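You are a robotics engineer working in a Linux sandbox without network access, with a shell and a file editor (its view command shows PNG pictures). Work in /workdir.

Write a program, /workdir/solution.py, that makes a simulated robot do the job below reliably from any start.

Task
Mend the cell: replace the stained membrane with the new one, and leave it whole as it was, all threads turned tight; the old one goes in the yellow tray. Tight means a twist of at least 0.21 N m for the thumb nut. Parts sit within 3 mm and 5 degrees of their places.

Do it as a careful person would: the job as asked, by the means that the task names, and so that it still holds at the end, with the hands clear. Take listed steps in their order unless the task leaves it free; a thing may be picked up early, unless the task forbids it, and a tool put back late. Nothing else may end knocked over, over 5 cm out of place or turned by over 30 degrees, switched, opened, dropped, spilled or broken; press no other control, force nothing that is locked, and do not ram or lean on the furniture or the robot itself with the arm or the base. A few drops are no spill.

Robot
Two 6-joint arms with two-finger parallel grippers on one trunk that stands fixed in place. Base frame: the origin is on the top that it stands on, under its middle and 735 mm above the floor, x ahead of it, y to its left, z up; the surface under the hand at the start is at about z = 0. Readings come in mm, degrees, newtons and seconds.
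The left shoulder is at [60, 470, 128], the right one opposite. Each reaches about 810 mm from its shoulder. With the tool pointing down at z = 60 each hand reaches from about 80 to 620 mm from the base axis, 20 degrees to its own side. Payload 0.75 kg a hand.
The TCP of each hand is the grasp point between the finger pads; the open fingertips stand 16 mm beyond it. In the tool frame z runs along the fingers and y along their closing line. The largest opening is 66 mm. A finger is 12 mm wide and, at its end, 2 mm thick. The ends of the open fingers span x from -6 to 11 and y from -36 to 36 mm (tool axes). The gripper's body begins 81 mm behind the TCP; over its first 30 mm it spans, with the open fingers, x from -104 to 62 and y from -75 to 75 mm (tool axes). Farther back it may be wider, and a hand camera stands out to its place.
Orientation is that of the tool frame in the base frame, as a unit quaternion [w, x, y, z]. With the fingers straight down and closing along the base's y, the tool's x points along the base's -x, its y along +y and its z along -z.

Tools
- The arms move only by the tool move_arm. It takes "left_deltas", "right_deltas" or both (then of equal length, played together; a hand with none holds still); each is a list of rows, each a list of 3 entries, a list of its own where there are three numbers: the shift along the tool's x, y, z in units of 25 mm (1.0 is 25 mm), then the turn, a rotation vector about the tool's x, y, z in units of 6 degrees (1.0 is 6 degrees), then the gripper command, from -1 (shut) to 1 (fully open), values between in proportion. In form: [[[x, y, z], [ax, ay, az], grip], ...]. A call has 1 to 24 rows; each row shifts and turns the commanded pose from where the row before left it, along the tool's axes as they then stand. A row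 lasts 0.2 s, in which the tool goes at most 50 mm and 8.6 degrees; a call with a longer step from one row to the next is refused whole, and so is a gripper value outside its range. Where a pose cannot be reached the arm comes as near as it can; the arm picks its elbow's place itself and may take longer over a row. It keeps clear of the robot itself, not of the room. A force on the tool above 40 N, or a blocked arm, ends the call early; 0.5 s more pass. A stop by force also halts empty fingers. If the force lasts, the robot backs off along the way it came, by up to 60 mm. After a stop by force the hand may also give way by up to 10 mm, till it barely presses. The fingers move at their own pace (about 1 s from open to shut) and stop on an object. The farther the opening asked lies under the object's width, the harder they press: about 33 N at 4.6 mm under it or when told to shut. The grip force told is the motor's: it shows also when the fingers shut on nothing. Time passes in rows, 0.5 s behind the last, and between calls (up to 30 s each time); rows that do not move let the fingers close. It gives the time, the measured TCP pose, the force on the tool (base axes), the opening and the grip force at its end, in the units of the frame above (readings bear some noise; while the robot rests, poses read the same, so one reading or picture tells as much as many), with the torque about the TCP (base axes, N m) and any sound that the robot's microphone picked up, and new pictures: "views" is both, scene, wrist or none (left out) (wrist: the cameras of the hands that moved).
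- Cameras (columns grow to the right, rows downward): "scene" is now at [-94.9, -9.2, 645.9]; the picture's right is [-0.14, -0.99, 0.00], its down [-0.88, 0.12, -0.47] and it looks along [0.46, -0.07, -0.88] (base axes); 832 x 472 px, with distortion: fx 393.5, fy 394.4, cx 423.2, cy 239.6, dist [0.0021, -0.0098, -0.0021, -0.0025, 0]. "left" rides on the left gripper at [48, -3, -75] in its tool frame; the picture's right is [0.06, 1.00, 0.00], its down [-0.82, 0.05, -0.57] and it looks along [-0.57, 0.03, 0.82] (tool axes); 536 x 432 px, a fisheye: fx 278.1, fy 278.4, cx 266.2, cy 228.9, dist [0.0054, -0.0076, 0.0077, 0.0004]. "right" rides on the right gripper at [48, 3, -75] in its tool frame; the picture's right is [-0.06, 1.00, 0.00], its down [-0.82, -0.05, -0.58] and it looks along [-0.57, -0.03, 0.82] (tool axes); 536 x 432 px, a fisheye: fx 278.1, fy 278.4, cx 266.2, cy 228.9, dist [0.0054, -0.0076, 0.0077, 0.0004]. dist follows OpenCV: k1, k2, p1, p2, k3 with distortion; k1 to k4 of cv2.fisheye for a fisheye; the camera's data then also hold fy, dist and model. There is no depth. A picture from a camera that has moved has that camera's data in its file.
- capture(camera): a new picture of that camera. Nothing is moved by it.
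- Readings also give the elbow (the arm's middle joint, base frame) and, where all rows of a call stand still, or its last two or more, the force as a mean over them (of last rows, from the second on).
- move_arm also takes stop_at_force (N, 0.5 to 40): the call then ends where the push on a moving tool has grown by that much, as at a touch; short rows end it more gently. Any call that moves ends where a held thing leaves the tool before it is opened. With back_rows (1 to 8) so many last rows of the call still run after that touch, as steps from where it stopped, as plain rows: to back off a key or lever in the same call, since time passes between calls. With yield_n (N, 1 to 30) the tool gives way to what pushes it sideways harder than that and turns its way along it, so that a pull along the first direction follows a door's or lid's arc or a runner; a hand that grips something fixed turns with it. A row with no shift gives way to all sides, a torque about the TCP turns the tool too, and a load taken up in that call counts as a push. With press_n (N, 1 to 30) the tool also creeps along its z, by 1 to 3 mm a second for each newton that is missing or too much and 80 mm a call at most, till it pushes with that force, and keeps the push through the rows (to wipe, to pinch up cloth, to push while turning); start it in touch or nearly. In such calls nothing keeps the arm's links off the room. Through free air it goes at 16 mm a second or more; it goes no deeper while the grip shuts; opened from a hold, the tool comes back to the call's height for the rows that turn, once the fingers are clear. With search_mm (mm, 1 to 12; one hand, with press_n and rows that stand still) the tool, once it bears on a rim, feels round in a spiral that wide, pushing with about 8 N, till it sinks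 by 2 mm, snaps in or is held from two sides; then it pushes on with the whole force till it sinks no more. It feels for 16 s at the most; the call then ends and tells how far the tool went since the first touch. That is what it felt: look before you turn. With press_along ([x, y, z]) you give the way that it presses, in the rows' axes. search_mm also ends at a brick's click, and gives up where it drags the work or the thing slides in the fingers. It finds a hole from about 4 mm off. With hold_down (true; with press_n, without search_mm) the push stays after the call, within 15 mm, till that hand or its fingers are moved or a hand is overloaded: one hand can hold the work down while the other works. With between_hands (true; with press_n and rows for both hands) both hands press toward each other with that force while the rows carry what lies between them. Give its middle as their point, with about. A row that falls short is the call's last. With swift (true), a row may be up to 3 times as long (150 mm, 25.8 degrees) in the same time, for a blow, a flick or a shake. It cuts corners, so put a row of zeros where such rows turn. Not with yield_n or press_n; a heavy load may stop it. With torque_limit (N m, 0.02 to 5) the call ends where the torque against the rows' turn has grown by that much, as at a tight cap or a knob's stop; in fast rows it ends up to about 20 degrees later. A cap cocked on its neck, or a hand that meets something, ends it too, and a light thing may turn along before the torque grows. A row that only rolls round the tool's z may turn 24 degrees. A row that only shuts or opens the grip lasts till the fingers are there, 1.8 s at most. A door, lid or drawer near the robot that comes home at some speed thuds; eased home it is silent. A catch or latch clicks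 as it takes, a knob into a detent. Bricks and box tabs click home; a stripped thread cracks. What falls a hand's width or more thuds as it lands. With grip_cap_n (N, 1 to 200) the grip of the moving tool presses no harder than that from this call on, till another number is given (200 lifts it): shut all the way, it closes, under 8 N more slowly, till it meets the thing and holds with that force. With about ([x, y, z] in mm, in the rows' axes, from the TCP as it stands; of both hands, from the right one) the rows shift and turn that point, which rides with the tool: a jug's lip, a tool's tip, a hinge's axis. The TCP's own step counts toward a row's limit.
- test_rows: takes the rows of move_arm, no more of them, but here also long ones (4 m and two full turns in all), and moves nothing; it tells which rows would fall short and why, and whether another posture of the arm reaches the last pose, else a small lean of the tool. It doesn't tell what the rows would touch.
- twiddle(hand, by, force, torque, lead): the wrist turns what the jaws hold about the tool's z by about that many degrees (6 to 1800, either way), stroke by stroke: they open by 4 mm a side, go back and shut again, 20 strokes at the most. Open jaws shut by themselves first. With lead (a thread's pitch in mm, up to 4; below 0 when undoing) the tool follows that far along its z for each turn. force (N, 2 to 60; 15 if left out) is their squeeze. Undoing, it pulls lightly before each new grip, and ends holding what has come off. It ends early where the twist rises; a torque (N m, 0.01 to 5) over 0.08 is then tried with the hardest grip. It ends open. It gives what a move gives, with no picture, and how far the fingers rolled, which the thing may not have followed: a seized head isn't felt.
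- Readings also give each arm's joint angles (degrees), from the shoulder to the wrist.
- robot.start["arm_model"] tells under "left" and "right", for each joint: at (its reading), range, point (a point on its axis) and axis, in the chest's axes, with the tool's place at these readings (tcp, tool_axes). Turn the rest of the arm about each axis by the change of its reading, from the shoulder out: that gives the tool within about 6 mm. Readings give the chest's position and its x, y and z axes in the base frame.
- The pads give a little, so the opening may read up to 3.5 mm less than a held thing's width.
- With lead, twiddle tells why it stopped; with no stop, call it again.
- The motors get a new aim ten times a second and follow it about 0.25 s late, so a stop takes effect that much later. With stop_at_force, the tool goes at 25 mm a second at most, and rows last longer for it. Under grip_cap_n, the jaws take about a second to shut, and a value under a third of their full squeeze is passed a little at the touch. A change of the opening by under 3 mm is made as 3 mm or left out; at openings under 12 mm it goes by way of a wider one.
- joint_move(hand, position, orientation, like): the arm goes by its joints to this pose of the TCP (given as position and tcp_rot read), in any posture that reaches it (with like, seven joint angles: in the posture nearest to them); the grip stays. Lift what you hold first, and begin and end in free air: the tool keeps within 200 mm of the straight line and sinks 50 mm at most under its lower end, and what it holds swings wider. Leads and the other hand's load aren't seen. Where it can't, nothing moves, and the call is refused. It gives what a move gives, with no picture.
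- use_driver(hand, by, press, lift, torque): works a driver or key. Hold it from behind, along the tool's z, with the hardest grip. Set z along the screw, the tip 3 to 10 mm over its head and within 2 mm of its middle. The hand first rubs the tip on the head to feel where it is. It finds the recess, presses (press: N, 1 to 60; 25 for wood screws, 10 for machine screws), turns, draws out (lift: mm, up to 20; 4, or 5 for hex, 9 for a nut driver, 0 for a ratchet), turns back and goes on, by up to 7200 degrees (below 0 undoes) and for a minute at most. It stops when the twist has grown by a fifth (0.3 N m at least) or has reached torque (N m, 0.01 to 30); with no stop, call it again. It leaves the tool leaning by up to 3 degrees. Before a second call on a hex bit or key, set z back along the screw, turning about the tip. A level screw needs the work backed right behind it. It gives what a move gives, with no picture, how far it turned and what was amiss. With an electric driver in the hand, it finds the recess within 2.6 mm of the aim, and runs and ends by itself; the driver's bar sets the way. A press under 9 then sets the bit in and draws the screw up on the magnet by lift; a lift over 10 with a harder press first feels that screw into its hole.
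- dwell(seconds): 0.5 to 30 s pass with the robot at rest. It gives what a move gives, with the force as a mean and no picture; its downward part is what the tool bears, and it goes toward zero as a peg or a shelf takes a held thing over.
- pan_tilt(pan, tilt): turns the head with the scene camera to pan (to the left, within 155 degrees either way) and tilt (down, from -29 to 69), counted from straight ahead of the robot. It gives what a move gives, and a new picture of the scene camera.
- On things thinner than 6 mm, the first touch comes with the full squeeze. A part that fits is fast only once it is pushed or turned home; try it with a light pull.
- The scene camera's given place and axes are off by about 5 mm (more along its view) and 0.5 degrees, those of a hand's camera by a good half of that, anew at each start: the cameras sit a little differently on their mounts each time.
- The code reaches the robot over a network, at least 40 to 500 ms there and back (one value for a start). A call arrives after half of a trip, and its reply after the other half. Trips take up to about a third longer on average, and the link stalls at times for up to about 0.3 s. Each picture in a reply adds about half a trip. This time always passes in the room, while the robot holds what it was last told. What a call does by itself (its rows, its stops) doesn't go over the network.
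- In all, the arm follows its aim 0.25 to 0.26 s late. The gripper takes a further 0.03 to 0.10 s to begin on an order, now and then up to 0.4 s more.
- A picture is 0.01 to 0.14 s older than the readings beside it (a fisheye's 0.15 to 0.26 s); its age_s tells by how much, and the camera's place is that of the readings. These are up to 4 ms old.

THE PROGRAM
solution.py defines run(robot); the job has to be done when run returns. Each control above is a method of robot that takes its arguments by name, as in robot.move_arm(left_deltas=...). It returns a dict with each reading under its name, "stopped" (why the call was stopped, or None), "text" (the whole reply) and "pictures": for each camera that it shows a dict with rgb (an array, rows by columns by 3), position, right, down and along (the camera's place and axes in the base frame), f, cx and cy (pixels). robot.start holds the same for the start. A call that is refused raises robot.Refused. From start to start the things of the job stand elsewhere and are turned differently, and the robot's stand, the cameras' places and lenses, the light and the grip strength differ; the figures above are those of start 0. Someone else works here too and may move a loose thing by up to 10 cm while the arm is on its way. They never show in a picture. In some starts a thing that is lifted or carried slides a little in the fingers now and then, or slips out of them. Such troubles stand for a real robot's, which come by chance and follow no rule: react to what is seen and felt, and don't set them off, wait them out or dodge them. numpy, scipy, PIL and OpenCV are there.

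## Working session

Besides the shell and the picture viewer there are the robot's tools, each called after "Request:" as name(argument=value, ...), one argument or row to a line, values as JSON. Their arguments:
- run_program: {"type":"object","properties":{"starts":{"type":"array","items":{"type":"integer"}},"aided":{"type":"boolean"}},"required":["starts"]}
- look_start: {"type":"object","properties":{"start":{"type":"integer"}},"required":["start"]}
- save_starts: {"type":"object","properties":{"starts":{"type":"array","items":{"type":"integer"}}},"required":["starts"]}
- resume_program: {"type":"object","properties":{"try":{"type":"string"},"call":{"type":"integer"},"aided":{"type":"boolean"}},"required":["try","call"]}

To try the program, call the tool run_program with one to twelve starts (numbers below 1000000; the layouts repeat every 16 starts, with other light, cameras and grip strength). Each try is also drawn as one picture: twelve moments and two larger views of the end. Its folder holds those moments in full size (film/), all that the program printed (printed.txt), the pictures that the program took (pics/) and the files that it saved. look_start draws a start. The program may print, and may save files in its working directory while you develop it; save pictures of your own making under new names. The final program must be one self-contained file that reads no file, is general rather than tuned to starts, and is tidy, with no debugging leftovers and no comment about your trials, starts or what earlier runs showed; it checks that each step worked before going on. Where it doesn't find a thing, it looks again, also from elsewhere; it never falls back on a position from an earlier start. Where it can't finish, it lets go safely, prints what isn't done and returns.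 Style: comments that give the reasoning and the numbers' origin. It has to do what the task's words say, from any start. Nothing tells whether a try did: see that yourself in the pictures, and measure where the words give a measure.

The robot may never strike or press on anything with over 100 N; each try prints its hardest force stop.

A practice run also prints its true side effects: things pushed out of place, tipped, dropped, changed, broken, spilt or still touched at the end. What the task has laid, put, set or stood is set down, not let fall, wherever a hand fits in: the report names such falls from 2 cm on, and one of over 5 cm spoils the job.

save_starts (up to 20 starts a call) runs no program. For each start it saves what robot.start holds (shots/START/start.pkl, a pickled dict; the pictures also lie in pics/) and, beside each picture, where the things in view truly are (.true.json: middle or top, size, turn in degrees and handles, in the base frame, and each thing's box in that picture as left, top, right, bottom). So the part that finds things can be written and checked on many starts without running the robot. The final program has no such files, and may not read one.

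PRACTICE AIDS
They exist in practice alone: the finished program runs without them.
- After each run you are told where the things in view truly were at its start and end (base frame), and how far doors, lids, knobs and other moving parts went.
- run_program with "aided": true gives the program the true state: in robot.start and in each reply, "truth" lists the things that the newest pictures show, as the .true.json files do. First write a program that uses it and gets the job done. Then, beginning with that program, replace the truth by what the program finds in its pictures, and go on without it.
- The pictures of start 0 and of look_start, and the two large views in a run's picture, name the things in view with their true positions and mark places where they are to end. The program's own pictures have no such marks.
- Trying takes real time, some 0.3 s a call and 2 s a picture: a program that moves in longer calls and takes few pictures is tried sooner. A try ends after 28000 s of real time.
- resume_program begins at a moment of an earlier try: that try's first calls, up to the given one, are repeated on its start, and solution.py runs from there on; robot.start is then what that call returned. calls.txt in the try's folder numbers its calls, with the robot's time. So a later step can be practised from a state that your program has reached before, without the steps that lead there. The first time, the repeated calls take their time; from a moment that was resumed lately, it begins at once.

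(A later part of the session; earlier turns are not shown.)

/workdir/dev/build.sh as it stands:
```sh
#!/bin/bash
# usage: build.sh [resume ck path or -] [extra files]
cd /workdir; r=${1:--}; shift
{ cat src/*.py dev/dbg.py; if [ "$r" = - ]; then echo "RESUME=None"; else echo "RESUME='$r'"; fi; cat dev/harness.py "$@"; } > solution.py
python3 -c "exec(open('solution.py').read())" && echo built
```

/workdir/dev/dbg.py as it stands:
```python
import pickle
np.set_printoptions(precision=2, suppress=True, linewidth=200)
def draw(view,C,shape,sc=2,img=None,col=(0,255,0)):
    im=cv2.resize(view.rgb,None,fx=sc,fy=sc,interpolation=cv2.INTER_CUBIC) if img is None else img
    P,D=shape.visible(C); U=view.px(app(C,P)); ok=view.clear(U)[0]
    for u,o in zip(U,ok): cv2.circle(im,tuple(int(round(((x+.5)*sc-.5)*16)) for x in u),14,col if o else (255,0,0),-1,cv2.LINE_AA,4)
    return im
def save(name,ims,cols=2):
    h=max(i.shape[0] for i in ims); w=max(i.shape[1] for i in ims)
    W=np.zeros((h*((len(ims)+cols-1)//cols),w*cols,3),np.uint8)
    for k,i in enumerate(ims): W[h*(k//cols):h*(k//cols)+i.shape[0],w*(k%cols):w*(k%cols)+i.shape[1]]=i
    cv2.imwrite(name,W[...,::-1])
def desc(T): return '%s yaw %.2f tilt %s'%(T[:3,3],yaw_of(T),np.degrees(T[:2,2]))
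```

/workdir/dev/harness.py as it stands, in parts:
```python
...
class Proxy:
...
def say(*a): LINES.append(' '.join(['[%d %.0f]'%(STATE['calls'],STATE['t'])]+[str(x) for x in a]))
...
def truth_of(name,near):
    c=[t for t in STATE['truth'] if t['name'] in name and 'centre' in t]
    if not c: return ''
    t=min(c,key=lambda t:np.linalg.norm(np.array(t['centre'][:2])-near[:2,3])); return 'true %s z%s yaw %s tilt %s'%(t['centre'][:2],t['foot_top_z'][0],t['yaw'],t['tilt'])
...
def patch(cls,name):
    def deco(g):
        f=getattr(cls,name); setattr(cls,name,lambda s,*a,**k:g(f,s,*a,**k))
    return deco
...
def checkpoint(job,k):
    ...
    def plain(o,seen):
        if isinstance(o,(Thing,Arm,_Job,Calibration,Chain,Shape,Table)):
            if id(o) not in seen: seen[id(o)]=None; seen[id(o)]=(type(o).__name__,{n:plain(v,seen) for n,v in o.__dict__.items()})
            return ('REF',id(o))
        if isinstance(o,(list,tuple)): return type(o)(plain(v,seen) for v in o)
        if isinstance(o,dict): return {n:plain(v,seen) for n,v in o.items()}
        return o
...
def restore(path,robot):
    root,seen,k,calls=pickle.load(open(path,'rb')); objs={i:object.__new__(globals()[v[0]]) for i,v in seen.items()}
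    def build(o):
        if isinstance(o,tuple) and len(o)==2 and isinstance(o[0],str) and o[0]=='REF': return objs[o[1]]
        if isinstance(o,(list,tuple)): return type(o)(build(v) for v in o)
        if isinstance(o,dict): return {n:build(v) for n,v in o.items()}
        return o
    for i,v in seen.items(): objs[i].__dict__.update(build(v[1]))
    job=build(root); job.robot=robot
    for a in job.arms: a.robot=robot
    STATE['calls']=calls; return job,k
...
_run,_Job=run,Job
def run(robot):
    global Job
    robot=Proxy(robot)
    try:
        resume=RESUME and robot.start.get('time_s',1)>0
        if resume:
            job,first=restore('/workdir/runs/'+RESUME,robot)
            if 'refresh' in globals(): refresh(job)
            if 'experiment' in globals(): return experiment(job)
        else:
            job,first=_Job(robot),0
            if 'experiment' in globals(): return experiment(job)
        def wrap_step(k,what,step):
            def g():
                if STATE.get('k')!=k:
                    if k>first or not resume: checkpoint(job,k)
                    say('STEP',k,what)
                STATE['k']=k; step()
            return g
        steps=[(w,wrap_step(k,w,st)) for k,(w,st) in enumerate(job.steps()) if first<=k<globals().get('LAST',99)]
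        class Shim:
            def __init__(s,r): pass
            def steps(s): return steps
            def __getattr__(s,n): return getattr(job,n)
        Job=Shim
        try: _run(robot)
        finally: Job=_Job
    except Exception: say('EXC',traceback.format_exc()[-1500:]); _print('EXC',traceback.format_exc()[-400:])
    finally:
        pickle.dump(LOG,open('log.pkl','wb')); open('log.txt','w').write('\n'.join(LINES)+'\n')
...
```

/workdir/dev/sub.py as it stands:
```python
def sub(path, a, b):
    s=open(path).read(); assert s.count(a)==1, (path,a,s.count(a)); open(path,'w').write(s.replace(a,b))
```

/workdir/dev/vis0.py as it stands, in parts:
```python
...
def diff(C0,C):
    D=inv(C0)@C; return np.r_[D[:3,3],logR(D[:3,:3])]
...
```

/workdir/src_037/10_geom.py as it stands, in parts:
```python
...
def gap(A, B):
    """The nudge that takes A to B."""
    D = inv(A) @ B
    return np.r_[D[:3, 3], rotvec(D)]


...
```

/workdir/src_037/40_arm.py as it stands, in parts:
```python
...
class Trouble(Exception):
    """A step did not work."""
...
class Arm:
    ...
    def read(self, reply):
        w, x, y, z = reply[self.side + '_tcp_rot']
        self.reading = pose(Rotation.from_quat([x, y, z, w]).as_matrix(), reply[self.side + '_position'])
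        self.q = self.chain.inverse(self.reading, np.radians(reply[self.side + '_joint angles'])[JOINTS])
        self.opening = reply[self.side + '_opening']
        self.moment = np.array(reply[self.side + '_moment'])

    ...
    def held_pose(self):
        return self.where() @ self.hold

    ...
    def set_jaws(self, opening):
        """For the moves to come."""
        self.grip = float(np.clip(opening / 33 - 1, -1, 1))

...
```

```bash
cd /workdir; cat > dev/x7.py <<'EOF'
# recovery practice: the fingers let the load go at random moments of a carry
DROPS=dict(rng=None,n=0,step=None)
@patch(Arm,'play')
def _(f,s,poses,**k):
    if DROPS['rng'] is None: DROPS['rng']=np.random.default_rng(int(abs(s.robot.start['left_position'][0]*10+s.robot.start['right_position'][1]*1000))+int(np.asarray(s.robot.start['pictures']['scene']['rgb'])[::40,::40].sum()))
    rng=DROPS['rng']
    if s.held is not None and DROPS['n']<globals().get('MOST',3) and DROPS['step']!=STATE.get('k') and len(poses)>2:
        P=np.array([s.command[:3,3]]+[T[:3,3] for T in poses]); d=np.linalg.norm(np.diff(P,axis=0),axis=1)
        rows=np.nonzero(d>5)[0]
        if d.sum()>25 and np.linalg.norm(P[-1]-P[0])>25 and len(rows) and rng.random()<globals().get('RATE',0.011)*len(rows):
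            r=int(rng.choice(rows)); DROPS['n']+=1; DROPS['step']=STATE.get('k')
            r=min(r,21)
            rowsl=[]
            for i,T in enumerate(poses[:r+2]+[poses[:r+2][-1]]):
                g=gap(s.command,T); s.command=T
                if i>=r: s.set_jaws(min(66,s.held.width+12))
                rowsl.append([list(g[:3]/25),list(np.degrees(g[3:])/6),s.grip])
            s.read(s.robot.move_arm(**{s.side+'_deltas':rowsl})); s.command=s.reading
            raise Trouble('LET GO of %s at %s'%(s.held.name,s.held_pose()[:3,3].round()))
    return f(s,poses,**k)
_hil=how_it_lies
def how_it_lies(*a):
    r=_hil(*a); say('    lies %.1f'%r[0],desc(r[1]),r[2],truth_of('thumb nut',r[1])); return r
@patch(_Job,'turn_over')
def _(f,s,arm,thing,S):
    say('  turn_over',thing.tip,desc(thing.T),'to',S[:2,3]); f(s,arm,thing,S)
@patch(_Job,'drag')
def _(f,s,arm,thing):
    a=thing.T[:2,3].round()
    try: f(s,arm,thing)
    finally: print('drag',arm.side,thing.name,thing.tip,a,'->',thing.T[:2,3].round())
@patch(_Job,'shut_on')
def _(f,s,arm,thing,higher=0):
    if higher: print('regrip',thing.name,higher)
    f(s,arm,thing,higher)
def print(*a):
    say('PRINT',*a); t=' '.join(str(x) for x in a).replace('Trouble while trying to ','').replace(' (the readings are from after the stop)','').replace('; the commanded pose is now the measured one','')
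    _print('[%d] s%s %s'%(STATE['calls'],STATE.get('k'),t.split(': ',1)[-1][:90]))
EOF
dev/build.sh - dev/x7.py
```

```text
built
```

Request:
run_program(
  starts=[1005,1012,1013,1014,1015,1016,1017,1018,1019,1020,1022,1023],
  aided=true,
)

```text
start 1005: the program ran to its end; ended at 0 s after 0 calls; force stops 0; side effects: none; picture: runs/039_start1005/film.png
truly, at the start (base frame, mm): new membrane middle [295.0, 264.0, 21.0], turned -80.0 degrees; seal frame middle [310.0, -15.0, 51.0], turned -90.0 degrees; feed spacer middle [310.0, -15.0, 57.0], turned -90.0 degrees; cover block middle [310.0, -15.0, 69.0], turned -90.0 degrees; clamp plate middle [310.0, -15.0, 81.0], turned -90.0 degrees; thumb nut middle [310.0, 37.0, 93.0], turned -90.0 degrees; thumb nut middle [310.0, -67.0, 93.0], turned -90.0 degrees; stained membrane middle [310.0, -15.0, 45.0], turned -90.0 degrees; yellow tray inside top [230.0, -250.0, 4.0], turned -90.0 degrees; cell leaflet middle [504.0, -15.0, 133.0], turned -90.0 degrees; tray middle [230.0, -250.0, 14.0], turned -90.0 degrees; membrane rest middle [295.0, 264.0, 9.0], turned -80.0 degrees; box leaflet middle [620.0, 311.0, 133.0], turned -180.0 degrees; model leaflet middle [620.0, -341.0, 133.0], turned 0.0 degrees; oxygen stem middle [318.0, -550.0, 53.0], turned 90.0 degrees; brown sample box right front ear middle [456.0, 464.0, 2.0], turned to -0.0 degrees (shut 90.0, open 0.0)
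truly, at the end (base frame, mm): new membrane middle [295.0, 264.0, 21.0], turned -80.0 degrees; seal frame middle [310.0, -15.0, 51.0], turned -90.0 degrees; feed spacer middle [310.0, -15.0, 57.0], turned -90.0 degrees; cover block middle [310.0, -15.0, 69.0], turned -90.0 degrees; clamp plate middle [310.0, -15.0, 81.0], turned -90.0 degrees; thumb nut middle [310.0, 37.0, 93.0], turned -90.0 degrees; thumb nut middle [310.0, -67.0, 93.0], turned -90.0 degrees; stained membrane middle [310.0, -15.0, 45.0], turned -90.0 degrees; yellow tray inside top [230.0, -250.0, 4.0], turned -90.0 degrees; cell leaflet middle [504.0, -15.0, 133.0], turned -90.0 degrees; tray middle [230.0, -250.0, 14.0], turned -90.0 degrees; membrane rest middle [295.0, 264.0, 9.0], turned -80.0 degrees; box leaflet middle [620.0, 311.0, 133.0], turned -180.0 degrees; model leaflet middle [620.0, -341.0, 133.0], turned 0.0 degrees; oxygen stem middle [318.0, -550.0, 53.0], turned 90.0 degrees; brown sample box right front ear middle [456.0, 464.0, 2.0], turned to -0.0 degrees (shut 90.0, open 0.0)
truly, parts that move: brown sample box right front ear turns from 90 (shut) to 0 (open) degrees: -0 at the start, -0 to -0 on the way, -0 at the end
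EXC  1947, in g
    if k>first or not resume: checkpoint(job,k)
                              ~~~~~~~~~~^^^^^^^
  File "solution.py", line 1914, in checkpoint
    pickle.dump((root,seen,k,STATE['calls']),open('ck_%s.pkl'%k,'wb'))
    ~~~~~~~~~~~^^^^^^^^^^^^^^^^^^^^^^^^^^^^^^^^^^^^^^^^^^^^^^^^^^^^^^^
_pickle.PicklingError: Can't pickle <class '<run_path>.Trouble'>: import of module '<run_path>' failed

start 1012: the program ran to its end; ended at 0 s after 0 calls; force stops 0; side effects: none; picture: runs/039_start1012/film.png
truly, at the start (base frame, mm): new membrane middle [223.0, 315.0, 21.0], turned -102.0 degrees; seal frame middle [310.0, 35.0, 51.0], turned -90.0 degrees; feed spacer middle [310.0, 35.0, 57.0], turned -90.0 degrees; cover block middle [310.0, 35.0, 69.0], turned -90.0 degrees; clamp plate middle [310.0, 35.0, 81.0], turned -90.0 degrees; thumb nut middle [310.0, 87.0, 93.0], turned -90.0 degrees; thumb nut middle [310.0, -17.0, 93.0], turned -90.0 degrees; stained membrane middle [310.0, 35.0, 45.0], turned -90.0 degrees; yellow tray inside top [230.0, -200.0, 4.0], turned -90.0 degrees; cell leaflet middle [504.0, 35.0, 133.0], turned -90.0 degrees; tray middle [230.0, -200.0, 14.0], turned -90.0 degrees; membrane rest middle [223.0, 315.0, 9.0], turned -102.0 degrees; model leaflet middle [620.0, -291.0, 133.0], turned 0.0 degrees; box leaflet middle [620.0, 362.0, 133.0], turned -180.0 degrees; oxygen stem middle [319.0, -500.0, 53.0], turned 90.0 degrees; oxygen stem middle [382.0, -500.0, 53.0], turned 90.0 degrees
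truly, at the end (base frame, mm): new membrane middle [223.0, 315.0, 21.0], turned -102.0 degrees; seal frame middle [310.0, 35.0, 51.0], turned -90.0 degrees; feed spacer middle [310.0, 35.0, 57.0], turned -90.0 degrees; cover block middle [310.0, 35.0, 69.0], turned -90.0 degrees; clamp plate middle [310.0, 35.0, 81.0], turned -90.0 degrees; thumb nut middle [310.0, 87.0, 93.0], turned -90.0 degrees; thumb nut middle [310.0, -17.0, 93.0], turned -90.0 degrees; stained membrane middle [310.0, 35.0, 45.0], turned -90.0 degrees; yellow tray inside top [230.0, -200.0, 4.0], turned -90.0 degrees; cell leaflet middle [504.0, 35.0, 133.0], turned -90.0 degrees; tray middle [230.0, -200.0, 14.0], turned -90.0 degrees; membrane rest middle [223.0, 315.0, 9.0], turned -102.0 degrees; model leaflet middle [620.0, -291.0, 133.0], turned 0.0 degrees; box leaflet middle [620.0, 362.0, 133.0], turned -180.0 degrees; oxygen stem middle [319.0, -500.0, 53.0], turned 90.0 degrees; oxygen stem middle [382.0, -500.0, 53.0], turned 90.0 degrees
EXC  1947, in g
    if k>first or not resume: checkpoint(job,k)
                              ~~~~~~~~~~^^^^^^^
  File "solution.py", line 1914, in checkpoint
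    pickle.dump((root,seen,k,STATE['calls']),open('ck_%s.pkl'%k,'wb'))
    ~~~~~~~~~~~^^^^^^^^^^^^^^^^^^^^^^^^^^^^^^^^^^^^^^^^^^^^^^^^^^^^^^^
_pickle.PicklingError: Can't pickle <class '<run_path>.Trouble'>: import of module '<run_path>' failed

start 1013: the program ran to its end; ended at 0 s after 0 calls; force stops 0; side effects: none; picture: runs/039_start1013/film.png
truly, at the start (base frame, mm): new membrane middle [84.0, 194.0, 21.0], turned -127.0 degrees; seal frame middle [260.0, -15.0, 51.0], turned -90.0 degrees; feed spacer middle [260.0, -15.0, 57.0], turned -90.0 degrees; cover block middle [260.0, -15.0, 69.0], turned -90.0 degrees; clamp plate middle [260.0, -15.0, 81.0], turned -90.0 degrees; thumb nut middle [260.0, 37.0, 93.0], turned -90.0 degrees; thumb nut middle [260.0, -67.0, 93.0], turned -90.0 degrees; stained membrane middle [260.0, -15.0, 45.0], turned -90.0 degrees; yellow tray inside top [180.0, -250.0, 4.0], turned -90.0 degrees; cell leaflet middle [424.0, -14.0, 133.0], turned -92.0 degrees; tray middle [180.0, -250.0, 14.0], turned -90.0 degrees; model leaflet middle [570.0, -341.0, 133.0], turned 0.0 degrees; box leaflet middle [570.0, 311.0, 133.0], turned -180.0 degrees; membrane rest middle [84.0, 194.0, 9.0], turned -127.0 degrees; oxygen stem middle [332.0, -550.0, 53.0], turned 90.0 degrees; oxygen stem middle [268.0, -550.0, 53.0], turned 90.0 degrees
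truly, at the end (base frame, mm): new membrane middle [84.0, 194.0, 21.0], turned -127.0 degrees; seal frame middle [260.0, -15.0, 51.0], turned -90.0 degrees; feed spacer middle [260.0, -15.0, 57.0], turned -90.0 degrees; cover block middle [260.0, -15.0, 69.0], turned -90.0 degrees; clamp plate middle [260.0, -15.0, 81.0], turned -90.0 degrees; thumb nut middle [260.0, 37.0, 93.0], turned -90.0 degrees; thumb nut middle [260.0, -67.0, 93.0], turned -90.0 degrees; stained membrane middle [260.0, -15.0, 45.0], turned -90.0 degrees; yellow tray inside top [180.0, -250.0, 4.0], turned -90.0 degrees; cell leaflet middle [424.0, -14.0, 133.0], turned -92.0 degrees; tray middle [180.0, -250.0, 14.0], turned -90.0 degrees; model leaflet middle [570.0, -341.0, 133.0], turned 0.0 degrees; box leaflet middle [570.0, 311.0, 133.0], turned -180.0 degrees; membrane rest middle [84.0, 194.0, 9.0], turned -127.0 degrees; oxygen stem middle [332.0, -550.0, 53.0], turned 90.0 degrees; oxygen stem middle [268.0, -550.0, 53.0], turned 90.0 degrees
EXC  1947, in g
    if k>first or not resume: checkpoint(job,k)
                              ~~~~~~~~~~^^^^^^^
  File "solution.py", line 1914, in checkpoint
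    pickle.dump((root,seen,k,STATE['calls']),open('ck_%s.pkl'%k,'wb'))
    ~~~~~~~~~~~^^^^^^^^^^^^^^^^^^^^^^^^^^^^^^^^^^^^^^^^^^^^^^^^^^^^^^^
_pickle.PicklingError: Can't pickle <class '<run_path>.Trouble'>: import of module '<run_path>' failed

start 1014: the program ran to its end; ended at 0 s after 0 calls; force stops 0; side effects: none; picture: runs/039_start1014/film.png
truly, at the start (base frame, mm): new membrane middle [246.0, 262.0, 21.0], turned -94.0 degrees; seal frame middle [310.0, 35.0, 51.0], turned -90.0 degrees; feed spacer middle [310.0, 35.0, 57.0], turned -90.0 degrees; cover block middle [310.0, 35.0, 69.0], turned -90.0 degrees; clamp plate middle [310.0, 35.0, 81.0], turned -90.0 degrees; thumb nut middle [310.0, 87.0, 93.0], turned -90.0 degrees; thumb nut middle [310.0, -17.0, 93.0], turned -90.0 degrees; stained membrane middle [310.0, 35.0, 45.0], turned -90.0 degrees; yellow tray inside top [230.0, -200.0, 4.0], turned -90.0 degrees; cell leaflet middle [481.0, 36.0, 133.0], turned -92.0 degrees; tray middle [230.0, -200.0, 14.0], turned -90.0 degrees; membrane rest middle [246.0, 262.0, 9.0], turned -94.0 degrees; model leaflet middle [620.0, -291.0, 133.0], turned 0.0 degrees; oxygen stem middle [318.0, -500.0, 53.0], turned 90.0 degrees; box leaflet middle [620.0, 361.0, 133.0], turned -180.0 degrees; oxygen stem middle [382.0, -500.0, 53.0], turned 90.0 degrees
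truly, at the end (base frame, mm): new membrane middle [246.0, 262.0, 21.0], turned -94.0 degrees; seal frame middle [310.0, 35.0, 51.0], turned -90.0 degrees; feed spacer middle [310.0, 35.0, 57.0], turned -90.0 degrees; cover block middle [310.0, 35.0, 69.0], turned -90.0 degrees; clamp plate middle [310.0, 35.0, 81.0], turned -90.0 degrees; thumb nut middle [310.0, 87.0, 93.0], turned -90.0 degrees; thumb nut middle [310.0, -17.0, 93.0], turned -90.0 degrees; stained membrane middle [310.0, 35.0, 45.0], turned -90.0 degrees; yellow tray inside top [230.0, -200.0, 4.0], turned -90.0 degrees; cell leaflet middle [481.0, 36.0, 133.0], turned -92.0 degrees; tray middle [230.0, -200.0, 14.0], turned -90.0 degrees; membrane rest middle [246.0, 262.0, 9.0], turned -94.0 degrees; model leaflet middle [620.0, -291.0, 133.0], turned 0.0 degrees; oxygen stem middle [318.0, -500.0, 53.0], turned 90.0 degrees; box leaflet middle [620.0, 361.0, 133.0], turned -180.0 degrees; oxygen stem middle [382.0, -500.0, 53.0], turned 90.0 degrees
EXC  1947, in g
    if k>first or not resume: checkpoint(job,k)
                              ~~~~~~~~~~^^^^^^^
  File "solution.py", line 1914, in checkpoint
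    pickle.dump((root,seen,k,STATE['calls']),open('ck_%s.pkl'%k,'wb'))
    ~~~~~~~~~~~^^^^^^^^^^^^^^^^^^^^^^^^^^^^^^^^^^^^^^^^^^^^^^^^^^^^^^^
_pickle.PicklingError: Can't pickle <class '<run_path>.Trouble'>: import of module '<run_path>' failed

start 1015: the program ran to its end; ended at 0 s after 0 calls; force stops 0; side effects: none; picture: runs/039_start1015/film.png
truly, at the start (base frame, mm): new membrane middle [162.0, 220.0, 21.0], turned -77.0 degrees; seal frame middle [260.0, 35.0, 51.0], turned -90.0 degrees; feed spacer middle [260.0, 35.0, 57.0], turned -90.0 degrees; cover block middle [260.0, 35.0, 69.0], turned -90.0 degrees; clamp plate middle [260.0, 35.0, 81.0], turned -90.0 degrees; thumb nut middle [260.0, 87.0, 93.0], turned -90.0 degrees; thumb nut middle [260.0, -17.0, 93.0], turned -90.0 degrees; stained membrane middle [260.0, 35.0, 45.0], turned -90.0 degrees; yellow tray inside top [180.0, -200.0, 4.0], turned -90.0 degrees; cell leaflet middle [454.0, 35.0, 133.0], turned -90.0 degrees; membrane rest middle [162.0, 220.0, 9.0], turned -77.0 degrees; tray middle [180.0, -200.0, 14.0], turned -90.0 degrees; model leaflet middle [570.0, -291.0, 133.0], turned 0.0 degrees; box leaflet middle [570.0, 361.0, 133.0], turned -180.0 degrees; brown sample box right front ear middle [406.0, 514.0, 2.0], turned to -0.0 degrees (shut 90.0, open 0.0)
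truly, at the end (base frame, mm): new membrane middle [162.0, 220.0, 21.0], turned -77.0 degrees; seal frame middle [260.0, 35.0, 51.0], turned -90.0 degrees; feed spacer middle [260.0, 35.0, 57.0], turned -90.0 degrees; cover block middle [260.0, 35.0, 69.0], turned -90.0 degrees; clamp plate middle [260.0, 35.0, 81.0], turned -90.0 degrees; thumb nut middle [260.0, 87.0, 93.0], turned -90.0 degrees; thumb nut middle [260.0, -17.0, 93.0], turned -90.0 degrees; stained membrane middle [260.0, 35.0, 45.0], turned -90.0 degrees; yellow tray inside top [180.0, -200.0, 4.0], turned -90.0 degrees; cell leaflet middle [454.0, 35.0, 133.0], turned -90.0 degrees; membrane rest middle [162.0, 220.0, 9.0], turned -77.0 degrees; tray middle [180.0, -200.0, 14.0], turned -90.0 degrees; model leaflet middle [570.0, -291.0, 133.0], turned 0.0 degrees; box leaflet middle [570.0, 361.0, 133.0], turned -180.0 degrees; brown sample box right front ear middle [406.0, 514.0, 2.0], turned to -0.0 degrees (shut 90.0, open 0.0)
truly, parts that move: brown sample box right front ear turns from 90 (shut) to 0 (open) degrees: -0 at the start, -0 to -0 on the way, -0 at the end
EXC  1947, in g
    if k>first or not resume: checkpoint(job,k)
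                              ~~~~~~~~~~^^^^^^^
  File "solution.py", line 1914, in checkpoint
    pickle.dump((root,seen,k,STATE['calls']),open('ck_%s.pkl'%k,'wb'))
    ~~~~~~~~~~~^^^^^^^^^^^^^^^^^^^^^^^^^^^^^^^^^^^^^^^^^^^^^^^^^^^^^^^
_pickle.PicklingError: Can't pickle <class '<run_path>.Trouble'>: import of module '<run_path>' failed

start 1016: the program ran to its end; ended at 0 s after 0 calls; force stops 0; side effects: none; picture: runs/039_start1016/film.png
truly, at the start (base frame, mm): new membrane middle [185.0, 268.0, 21.0], turned -68.0 degrees; seal frame middle [310.0, 35.0, 51.0], turned -90.0 degrees; feed spacer middle [310.0, 35.0, 57.0], turned -90.0 degrees; cover block middle [310.0, 35.0, 69.0], turned -90.0 degrees; clamp plate middle [310.0, 35.0, 81.0], turned -90.0 degrees; thumb nut middle [310.0, 87.0, 93.0], turned -90.0 degrees; thumb nut middle [310.0, -17.0, 93.0], turned -90.0 degrees; stained membrane middle [310.0, 35.0, 45.0], turned -90.0 degrees; yellow tray inside top [230.0, -200.0, 4.0], turned -90.0 degrees; tray middle [230.0, -200.0, 14.0], turned -90.0 degrees; cell leaflet middle [504.0, 35.0, 133.0], turned -90.0 degrees; membrane rest middle [185.0, 268.0, 9.0], turned -68.0 degrees; model leaflet middle [620.0, -291.0, 133.0], turned 0.0 degrees
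truly, at the end (base frame, mm): new membrane middle [185.0, 268.0, 21.0], turned -68.0 degrees; seal frame middle [310.0, 35.0, 51.0], turned -90.0 degrees; feed spacer middle [310.0, 35.0, 57.0], turned -90.0 degrees; cover block middle [310.0, 35.0, 69.0], turned -90.0 degrees; clamp plate middle [310.0, 35.0, 81.0], turned -90.0 degrees; thumb nut middle [310.0, 87.0, 93.0], turned -90.0 degrees; thumb nut middle [310.0, -17.0, 93.0], turned -90.0 degrees; stained membrane middle [310.0, 35.0, 45.0], turned -90.0 degrees; yellow tray inside top [230.0, -200.0, 4.0], turned -90.0 degrees; tray middle [230.0, -200.0, 14.0], turned -90.0 degrees; cell leaflet middle [504.0, 35.0, 133.0], turned -90.0 degrees; membrane rest middle [185.0, 268.0, 9.0], turned -68.0 degrees; model leaflet middle [620.0, -291.0, 133.0], turned 0.0 degrees
EXC  1947, in g
    if k>first or not resume: checkpoint(job,k)
                              ~~~~~~~~~~^^^^^^^
  File "solution.py", line 1914, in checkpoint
    pickle.dump((root,seen,k,STATE['calls']),open('ck_%s.pkl'%k,'wb'))
    ~~~~~~~~~~~^^^^^^^^^^^^^^^^^^^^^^^^^^^^^^^^^^^^^^^^^^^^^^^^^^^^^^^
_pickle.PicklingError: Can't pickle <class '<run_path>.Trouble'>: import of module '<run_path>' failed

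start 1017: the program ran to its end; ended at 0 s after 0 calls; force stops 0; side effects: none; picture: runs/039_start1017/film.png
truly, at the start (base frame, mm): new membrane middle [306.0, 328.0, 21.0], turned -112.0 degrees; seal frame middle [310.0, 35.0, 51.0], turned -90.0 degrees; feed spacer middle [310.0, 35.0, 57.0], turned -90.0 degrees; cover block middle [310.0, 35.0, 69.0], turned -90.0 degrees; clamp plate middle [310.0, 35.0, 81.0], turned -90.0 degrees; thumb nut middle [310.0, 87.0, 93.0], turned -90.0 degrees; thumb nut middle [310.0, -17.0, 93.0], turned -90.0 degrees; stained membrane middle [310.0, 35.0, 45.0], turned -90.0 degrees; yellow tray inside top [197.0, 75.0, 4.0], turned -94.0 degrees; cell leaflet middle [504.0, 35.0, 133.0], turned -90.0 degrees; tray middle [197.0, 75.0, 14.0], turned -94.0 degrees; membrane rest middle [306.0, 328.0, 9.0], turned -112.0 degrees; box leaflet middle [620.0, 361.0, 133.0], turned -180.0 degrees
truly, at the end (base frame, mm): new membrane middle [306.0, 328.0, 21.0], turned -112.0 degrees; seal frame middle [310.0, 35.0, 51.0], turned -90.0 degrees; feed spacer middle [310.0, 35.0, 57.0], turned -90.0 degrees; cover block middle [310.0, 35.0, 69.0], turned -90.0 degrees; clamp plate middle [310.0, 35.0, 81.0], turned -90.0 degrees; thumb nut middle [310.0, 87.0, 93.0], turned -90.0 degrees; thumb nut middle [310.0, -17.0, 93.0], turned -90.0 degrees; stained membrane middle [310.0, 35.0, 45.0], turned -90.0 degrees; yellow tray inside top [197.0, 75.0, 4.0], turned -94.0 degrees; cell leaflet middle [504.0, 35.0, 133.0], turned -90.0 degrees; tray middle [197.0, 75.0, 14.0], turned -94.0 degrees; membrane rest middle [306.0, 328.0, 9.0], turned -112.0 degrees; box leaflet middle [620.0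, 361.0, 133.0], turned -180.0 degrees
EXC  1947, in g
    if k>first or not resume: checkpoint(job,k)
                              ~~~~~~~~~~^^^^^^^
  File "solution.py", line 1914, in checkpoint
    pickle.dump((root,seen,k,STATE['calls']),open('ck_%s.pkl'%k,'wb'))
    ~~~~~~~~~~~^^^^^^^^^^^^^^^^^^^^^^^^^^^^^^^^^^^^^^^^^^^^^^^^^^^^^^^
_pickle.PicklingError: Can't pickle <class '<run_path>.Trouble'>: import of module '<run_path>' failed

start 1018: the program ran to its end; ended at 0 s after 0 calls; force stops 0; side effects: none; picture: runs/039_start1018/film.png
truly, at the start (base frame, mm): new membrane middle [117.0, 100.0, 21.0], turned -81.0 degrees; seal frame middle [310.0, -65.0, 51.0], turned -90.0 degrees; feed spacer middle [310.0, -65.0, 57.0], turned -90.0 degrees; cover block middle [310.0, -65.0, 69.0], turned -90.0 degrees; clamp plate middle [310.0, -65.0, 81.0], turned -90.0 degrees; thumb nut middle [310.0, -13.0, 93.0], turned -90.0 degrees; thumb nut middle [310.0, -117.0, 93.0], turned -90.0 degrees; stained membrane middle [310.0, -65.0, 45.0], turned -90.0 degrees; yellow tray inside top [230.0, -300.0, 4.0], turned -90.0 degrees; brown sample box inner wall middle [403.0, 520.0, 2.0], turned to 0.0 degrees (shut 90.0, open 0.0); brown sample box wall top middle [430.0, 520.0, 2.0], turned to -0.0 degrees (shut 90.0, open 0.0); desiccant pot middle [300.0, 470.0, 10.0], turned 175.0 degrees; oxygen stem middle [445.0, -600.0, 53.0], turned 90.0 degrees; oxygen stem middle [382.0, -600.0, 53.0], turned 90.0 degrees; brown sample box front wall middle [458.0, 520.0, 2.0], turned to -0.0 degrees (shut 90.0, open 0.0); brown sample box right front ear middle [456.0, 414.0, 2.0], turned to -0.0 degrees (shut 90.0, open 0.0)
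truly, at the end (base frame, mm): new membrane middle [117.0, 100.0, 21.0], turned -81.0 degrees; seal frame middle [310.0, -65.0, 51.0], turned -90.0 degrees; feed spacer middle [310.0, -65.0, 57.0], turned -90.0 degrees; cover block middle [310.0, -65.0, 69.0], turned -90.0 degrees; clamp plate middle [310.0, -65.0, 81.0], turned -90.0 degrees; thumb nut middle [310.0, -13.0, 93.0], turned -90.0 degrees; thumb nut middle [310.0, -117.0, 93.0], turned -90.0 degrees; stained membrane middle [310.0, -65.0, 45.0], turned -90.0 degrees; yellow tray inside top [230.0, -300.0, 4.0], turned -90.0 degrees; brown sample box inner wall middle [403.0, 520.0, 2.0], turned to 0.0 degrees (shut 90.0, open 0.0); brown sample box wall top middle [430.0, 520.0, 2.0], turned to -0.0 degrees (shut 90.0, open 0.0); desiccant pot middle [300.0, 470.0, 10.0], turned 175.0 degrees; oxygen stem middle [445.0, -600.0, 53.0], turned 90.0 degrees; oxygen stem middle [382.0, -600.0, 53.0], turned 90.0 degrees; brown sample box front wall middle [458.0, 520.0, 2.0], turned to -0.0 degrees (shut 90.0, open 0.0); brown sample box right front ear middle [456.0, 414.0, 2.0], turned to -0.0 degrees (shut 90.0, open 0.0)
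truly, parts that move: brown sample box inner wall turns from 90 (shut) to 0 (open) degrees: 0 at the start, 0 to 0 on the way, 0 at the end; brown sample box wall top turns from 90 (shut) to 0 (open) degrees: -0 at the start, -0 to -0 on the way, -0 at the end; brown sample box front wall turns from 90 (shut) to 0 (open) degrees: -0 at the start, -0 to -0 on the way, -0 at the end; brown sample box right front ear turns from 90 (shut) to 0 (open) degrees: -0 at the start, -0 to -0 on the way, -0 at the end
EXC  1947, in g
    if k>first or not resume: checkpoint(job,k)
                              ~~~~~~~~~~^^^^^^^
  File "solution.py", line 1914, in checkpoint
    pickle.dump((root,seen,k,STATE['calls']),open('ck_%s.pkl'%k,'wb'))
    ~~~~~~~~~~~^^^^^^^^^^^^^^^^^^^^^^^^^^^^^^^^^^^^^^^^^^^^^^^^^^^^^^^
_pickle.PicklingError: Can't pickle <class '<run_path>.Trouble'>: import of module '<run_path>' failed

start 1019: the program ran to its end; ended at 0 s after 0 calls; force stops 0; side effects: none; picture: runs/039_start1019/film.png
truly, at the start (base frame, mm): new membrane middle [136.0, 170.0, 21.0], turned -124.0 degrees; seal frame middle [260.0, 35.0, 51.0], turned -90.0 degrees; feed spacer middle [260.0, 35.0, 57.0], turned -90.0 degrees; cover block middle [260.0, 35.0, 69.0], turned -90.0 degrees; clamp plate middle [260.0, 35.0, 81.0], turned -90.0 degrees; thumb nut middle [260.0, 87.0, 93.0], turned -90.0 degrees; thumb nut middle [260.0, -17.0, 93.0], turned -90.0 degrees; stained membrane middle [260.0, 35.0, 45.0], turned -90.0 degrees; yellow tray inside top [180.0, -200.0, 4.0], turned -90.0 degrees; cell leaflet middle [465.0, 37.0, 133.0], turned -89.0 degrees; tray middle [180.0, -200.0, 14.0], turned -90.0 degrees; membrane rest middle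 [136.0, 170.0, 9.0], turned -124.0 degrees; box leaflet middle [570.0, 362.0, 133.0], turned -180.0 degrees; model leaflet middle [570.0, -291.0, 133.0], turned 0.0 degrees; oxygen stem middle [269.0, -500.0, 53.0], turned 90.0 degrees
truly, at the end (base frame, mm): new membrane middle [136.0, 170.0, 21.0], turned -124.0 degrees; seal frame middle [260.0, 35.0, 51.0], turned -90.0 degrees; feed spacer middle [260.0, 35.0, 57.0], turned -90.0 degrees; cover block middle [260.0, 35.0, 69.0], turned -90.0 degrees; clamp plate middle [260.0, 35.0, 81.0], turned -90.0 degrees; thumb nut middle [260.0, 87.0, 93.0], turned -90.0 degrees; thumb nut middle [260.0, -17.0, 93.0], turned -90.0 degrees; stained membrane middle [260.0, 35.0, 45.0], turned -90.0 degrees; yellow tray inside top [180.0, -200.0, 4.0], turned -90.0 degrees; cell leaflet middle [465.0, 37.0, 133.0], turned -89.0 degrees; tray middle [180.0, -200.0, 14.0], turned -90.0 degrees; membrane rest middle [136.0, 170.0, 9.0], turned -124.0 degrees; box leaflet middle [570.0, 362.0, 133.0], turned -180.0 degrees; model leaflet middle [570.0, -291.0, 133.0], turned 0.0 degrees; oxygen stem middle [269.0, -500.0, 53.0], turned 90.0 degrees
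EXC  1947, in g
    if k>first or not resume: checkpoint(job,k)
                              ~~~~~~~~~~^^^^^^^
  File "solution.py", line 1914, in checkpoint
    pickle.dump((root,seen,k,STATE['calls']),open('ck_%s.pkl'%k,'wb'))
    ~~~~~~~~~~~^^^^^^^^^^^^^^^^^^^^^^^^^^^^^^^^^^^^^^^^^^^^^^^^^^^^^^^
_pickle.PicklingError: Can't pickle <class '<run_path>.Trouble'>: import of module '<run_path>' failed

start 1020: the program ran to its end; ended at 0 s after 0 calls; force stops 0; side effects: none; picture: runs/039_start1020/film.png
truly, at the start (base frame, mm): new membrane middle [113.0, 222.0, 21.0], turned -122.0 degrees; seal frame middle [310.0, 85.0, 51.0], turned -90.0 degrees; feed spacer middle [310.0, 85.0, 57.0], turned -90.0 degrees; cover block middle [310.0, 85.0, 69.0], turned -90.0 degrees; clamp plate middle [310.0, 85.0, 81.0], turned -90.0 degrees; thumb nut middle [310.0, 137.0, 93.0], turned -90.0 degrees; thumb nut middle [310.0, 33.0, 93.0], turned -90.0 degrees; stained membrane middle [310.0, 85.0, 45.0], turned -90.0 degrees; yellow tray inside top [230.0, -150.0, 4.0], turned -90.0 degrees; tray middle [230.0, -150.0, 14.0], turned -90.0 degrees; cell leaflet middle [529.0, 86.0, 133.0], turned -90.0 degrees; membrane rest middle [113.0, 222.0, 9.0], turned -122.0 degrees; model leaflet middle [620.0, -241.0, 133.0], turned 0.0 degrees; oxygen stem middle [255.0, -450.0, 53.0], turned 90.0 degrees; oxygen stem middle [319.0, -450.0, 53.0], turned 90.0 degrees; oxygen stem middle [382.0, -450.0, 53.0], turned 90.0 degrees
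truly, at the end (base frame, mm): new membrane middle [113.0, 222.0, 21.0], turned -122.0 degrees; seal frame middle [310.0, 85.0, 51.0], turned -90.0 degrees; feed spacer middle [310.0, 85.0, 57.0], turned -90.0 degrees; cover block middle [310.0, 85.0, 69.0], turned -90.0 degrees; clamp plate middle [310.0, 85.0, 81.0], turned -90.0 degrees; thumb nut middle [310.0, 137.0, 93.0], turned -90.0 degrees; thumb nut middle [310.0, 33.0, 93.0], turned -90.0 degrees; stained membrane middle [310.0, 85.0, 45.0], turned -90.0 degrees; yellow tray inside top [230.0, -150.0, 4.0], turned -90.0 degrees; tray middle [230.0, -150.0, 14.0], turned -90.0 degrees; cell leaflet middle [529.0, 86.0, 133.0], turned -90.0 degrees; membrane rest middle [113.0, 222.0, 9.0], turned -122.0 degrees; model leaflet middle [620.0, -241.0, 133.0], turned 0.0 degrees; oxygen stem middle [255.0, -450.0, 53.0], turned 90.0 degrees; oxygen stem middle [319.0, -450.0, 53.0], turned 90.0 degrees; oxygen stem middle [382.0, -450.0, 53.0], turned 90.0 degrees
EXC  1947, in g
    if k>first or not resume: checkpoint(job,k)
                              ~~~~~~~~~~^^^^^^^
  File "solution.py", line 1914, in checkpoint
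    pickle.dump((root,seen,k,STATE['calls']),open('ck_%s.pkl'%k,'wb'))
    ~~~~~~~~~~~^^^^^^^^^^^^^^^^^^^^^^^^^^^^^^^^^^^^^^^^^^^^^^^^^^^^^^^
_pickle.PicklingError: Can't pickle <class '<run_path>.Trouble'>: import of module '<run_path>' failed

start 1022: the program ran to its end; ended at 0 s after 0 calls; force stops 0; side effects: none; picture: runs/039_start1022/film.png
truly, at the start (base frame, mm): new membrane middle [237.0, 323.0, 21.0], turned -117.0 degrees; seal frame middle [310.0, 35.0, 51.0], turned -90.0 degrees; feed spacer middle [310.0, 35.0, 57.0], turned -90.0 degrees; cover block middle [310.0, 35.0, 69.0], turned -90.0 degrees; clamp plate middle [310.0, 35.0, 81.0], turned -90.0 degrees; thumb nut middle [310.0, 87.0, 93.0], turned -90.0 degrees; thumb nut middle [310.0, -17.0, 93.0], turned -90.0 degrees; stained membrane middle [310.0, 35.0, 45.0], turned -90.0 degrees; yellow tray inside top [230.0, -200.0, 4.0], turned -90.0 degrees; tray middle [230.0, -200.0, 14.0], turned -90.0 degrees; cell leaflet middle [491.0, 37.0, 133.0], turned -91.0 degrees; membrane rest middle [237.0, 323.0, 9.0], turned -117.0 degrees; box leaflet middle [620.0, 362.0, 133.0], turned -180.0 degrees
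truly, at the end (base frame, mm): new membrane middle [237.0, 323.0, 21.0], turned -117.0 degrees; seal frame middle [310.0, 35.0, 51.0], turned -90.0 degrees; feed spacer middle [310.0, 35.0, 57.0], turned -90.0 degrees; cover block middle [310.0, 35.0, 69.0], turned -90.0 degrees; clamp plate middle [310.0, 35.0, 81.0], turned -90.0 degrees; thumb nut middle [310.0, 87.0, 93.0], turned -90.0 degrees; thumb nut middle [310.0, -17.0, 93.0], turned -90.0 degrees; stained membrane middle [310.0, 35.0, 45.0], turned -90.0 degrees; yellow tray inside top [230.0, -200.0, 4.0], turned -90.0 degrees; tray middle [230.0, -200.0, 14.0], turned -90.0 degrees; cell leaflet middle [491.0, 37.0, 133.0], turned -91.0 degrees; membrane rest middle [237.0, 323.0, 9.0], turned -117.0 degrees; box leaflet middle [620.0, 362.0, 133.0], turned -180.0 degrees
EXC  1947, in g
    if k>first or not resume: checkpoint(job,k)
                              ~~~~~~~~~~^^^^^^^
  File "solution.py", line 1914, in checkpoint
    pickle.dump((root,seen,k,STATE['calls']),open('ck_%s.pkl'%k,'wb'))
    ~~~~~~~~~~~^^^^^^^^^^^^^^^^^^^^^^^^^^^^^^^^^^^^^^^^^^^^^^^^^^^^^^^
_pickle.PicklingError: Can't pickle <class '<run_path>.Trouble'>: import of module '<run_path>' failed

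start 1023: the program ran to its end; ended at 0 s after 0 calls; force stops 0; side effects: none; picture: runs/039_start1023/film.png
truly, at the start (base frame, mm): new membrane middle [109.0, 206.0, 21.0], turned -75.0 degrees; seal frame middle [310.0, 85.0, 51.0], turned -90.0 degrees; feed spacer middle [310.0, 85.0, 57.0], turned -90.0 degrees; cover block middle [310.0, 85.0, 69.0], turned -90.0 degrees; clamp plate middle [310.0, 85.0, 81.0], turned -90.0 degrees; thumb nut middle [310.0, 137.0, 93.0], turned -90.0 degrees; thumb nut middle [310.0, 33.0, 93.0], turned -90.0 degrees; stained membrane middle [310.0, 85.0, 45.0], turned -90.0 degrees; yellow tray inside top [230.0, -150.0, 4.0], turned -90.0 degrees; cell leaflet middle [490.0, 88.0, 133.0], turned -91.0 degrees; tray middle [230.0, -150.0, 14.0], turned -90.0 degrees; membrane rest middle [109.0, 206.0, 9.0], turned -75.0 degrees; model leaflet middle [620.0, -241.0, 133.0], turned 0.0 degrees; oxygen stem middle [318.0, -450.0, 53.0], turned 90.0 degrees; oxygen stem middle [382.0, -450.0, 53.0], turned 90.0 degrees; oxygen stem middle [255.0, -450.0, 53.0], turned 90.0 degrees
truly, at the end (base frame, mm): new membrane middle [109.0, 206.0, 21.0], turned -75.0 degrees; seal frame middle [310.0, 85.0, 51.0], turned -90.0 degrees; feed spacer middle [310.0, 85.0, 57.0], turned -90.0 degrees; cover block middle [310.0, 85.0, 69.0], turned -90.0 degrees; clamp plate middle [310.0, 85.0, 81.0], turned -90.0 degrees; thumb nut middle [310.0, 137.0, 93.0], turned -90.0 degrees; thumb nut middle [310.0, 33.0, 93.0], turned -90.0 degrees; stained membrane middle [310.0, 85.0, 45.0], turned -90.0 degrees; yellow tray inside top [230.0, -150.0, 4.0], turned -90.0 degrees; cell leaflet middle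 [490.0, 88.0, 133.0], turned -91.0 degrees; tray middle [230.0, -150.0, 14.0], turned -90.0 degrees; membrane rest middle [109.0, 206.0, 9.0], turned -75.0 degrees; model leaflet middle [620.0, -241.0, 133.0], turned 0.0 degrees; oxygen stem middle [318.0, -450.0, 53.0], turned 90.0 degrees; oxygen stem middle [382.0, -450.0, 53.0], turned 90.0 degrees; oxygen stem middle [255.0, -450.0, 53.0], turned 90.0 degrees
EXC  1947, in g
    if k>first or not resume: checkpoint(job,k)
                              ~~~~~~~~~~^^^^^^^
  File "solution.py", line 1914, in checkpoint
    pickle.dump((root,seen,k,STATE['calls']),open('ck_%s.pkl'%k,'wb'))
    ~~~~~~~~~~~^^^^^^^^^^^^^^^^^^^^^^^^^^^^^^^^^^^^^^^^^^^^^^^^^^^^^^^
_pickle.PicklingError: Can't pickle <class '<run_path>.Trouble'>: import of module '<run_path>' failed
```

```bash
cd /workdir; python3 - <<'EOF'
import sys
sys.path.insert(0,'dev')
from sub import sub
sub('dev/harness.py',"{n:plain(v,seen) for n,v in o.__dict__.items()})","{n:plain(v,seen) for n,v in o.__dict__.items() if n!='troubles'})")
sub('dev/harness.py',"job=build(root); job.robot=robot","job=build(root); job.robot=robot; job.troubles=(Trouble,robot.Refused)")
sub('dev/harness.py',"            job,first=_Job(robot),0\n","            job,first=_Job(robot),0; job.troubles=(Trouble,robot.Refused)\n")
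EOF
rm -rf runs/039_*; echo "LAST=4; RATE=0.05" > dev/short.py; dev/build.sh - dev/x7.py dev/short.py
```

```text
built
```

Request:
run_program(
  starts=[1012],
  aided=true,
)

```text
start 1012: the program ran to its end; ended at 825 s after 291 calls; force stops 0; side effects: none; picture: runs/040_start1012/film.png
truly, at the start (base frame, mm): new membrane middle [223.0, 315.0, 21.0], turned -102.0 degrees; seal frame middle [310.0, 35.0, 51.0], turned -90.0 degrees; feed spacer middle [310.0, 35.0, 57.0], turned -90.0 degrees; cover block middle [310.0, 35.0, 69.0], turned -90.0 degrees; clamp plate middle [310.0, 35.0, 81.0], turned -90.0 degrees; thumb nut middle [310.0, 87.0, 93.0], turned -90.0 degrees; thumb nut middle [310.0, -17.0, 93.0], turned -90.0 degrees; stained membrane middle [310.0, 35.0, 45.0], turned -90.0 degrees; yellow tray inside top [230.0, -200.0, 4.0], turned -90.0 degrees; cell leaflet middle [504.0, 35.0, 133.0], turned -90.0 degrees; tray middle [230.0, -200.0, 14.0], turned -90.0 degrees; membrane rest middle [223.0, 315.0, 9.0], turned -102.0 degrees; model leaflet middle [620.0, -291.0, 133.0], turned 0.0 degrees; box leaflet middle [620.0, 362.0, 133.0], turned -180.0 degrees; oxygen stem middle [319.0, -500.0, 53.0], turned 90.0 degrees; oxygen stem middle [382.0, -500.0, 53.0], turned 90.0 degrees
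truly, at the end (base frame, mm): new membrane middle [223.0, 315.0, 21.0], turned -102.0 degrees; seal frame middle [310.0, 35.0, 51.0], turned -90.0 degrees; feed spacer middle [310.0, 35.0, 57.0], turned -90.0 degrees; cover block middle [310.0, 35.0, 69.0], turned -90.0 degrees; clamp plate middle [150.0, 33.0, 4.0], turned -90.0 degrees; thumb nut middle [206.0, 131.0, 9.0], turned -34.0 degrees; thumb nut middle [210.0, -57.0, 9.0], turned -85.0 degrees; stained membrane middle [310.0, 35.0, 45.0], turned -90.0 degrees; yellow tray inside top [230.0, -200.0, 4.0], turned -90.0 degrees; tray middle [230.0, -200.0, 14.0], turned -90.0 degrees; oxygen stem middle [255.0, -500.0, 53.0], turned 90.0 degrees; oxygen stem middle [319.0, -500.0, 53.0], turned 90.0 degrees; membrane rest middle [223.0, 315.0, 9.0], turned -102.0 degrees; oxygen stem middle [382.0, -500.0, 53.0], turned 90.0 degrees; spacer tube middle [252.0, -580.0, 44.0], turned 0.0 degrees; cell leaflet middle [504.0, 35.0, 133.0], turned -90.0 degrees
truly, parts that move: brown sample box right front ear turns from 90 (shut) to 0 (open) degrees: -0 at the start, -0 to -0 on the way, -0 at the end; brown sample box inner wall turns from 90 (shut) to 0 (open) degrees: 0 at the start, 0 to 0 on the way, 0 at the end
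[81] s1 LET GO of first thumb nut at [204. 131.  22.].
[93] s1 drag left first thumb nut 180 [244. 119.] -> [202. 130.]
[262] s3 LET GO of clamp plate at [306.  31. 118.].
[291] s3 The cell is mended.
```

```bash
cd /workdir; dev/build.sh - dev/x7.py
```

```text
built
```

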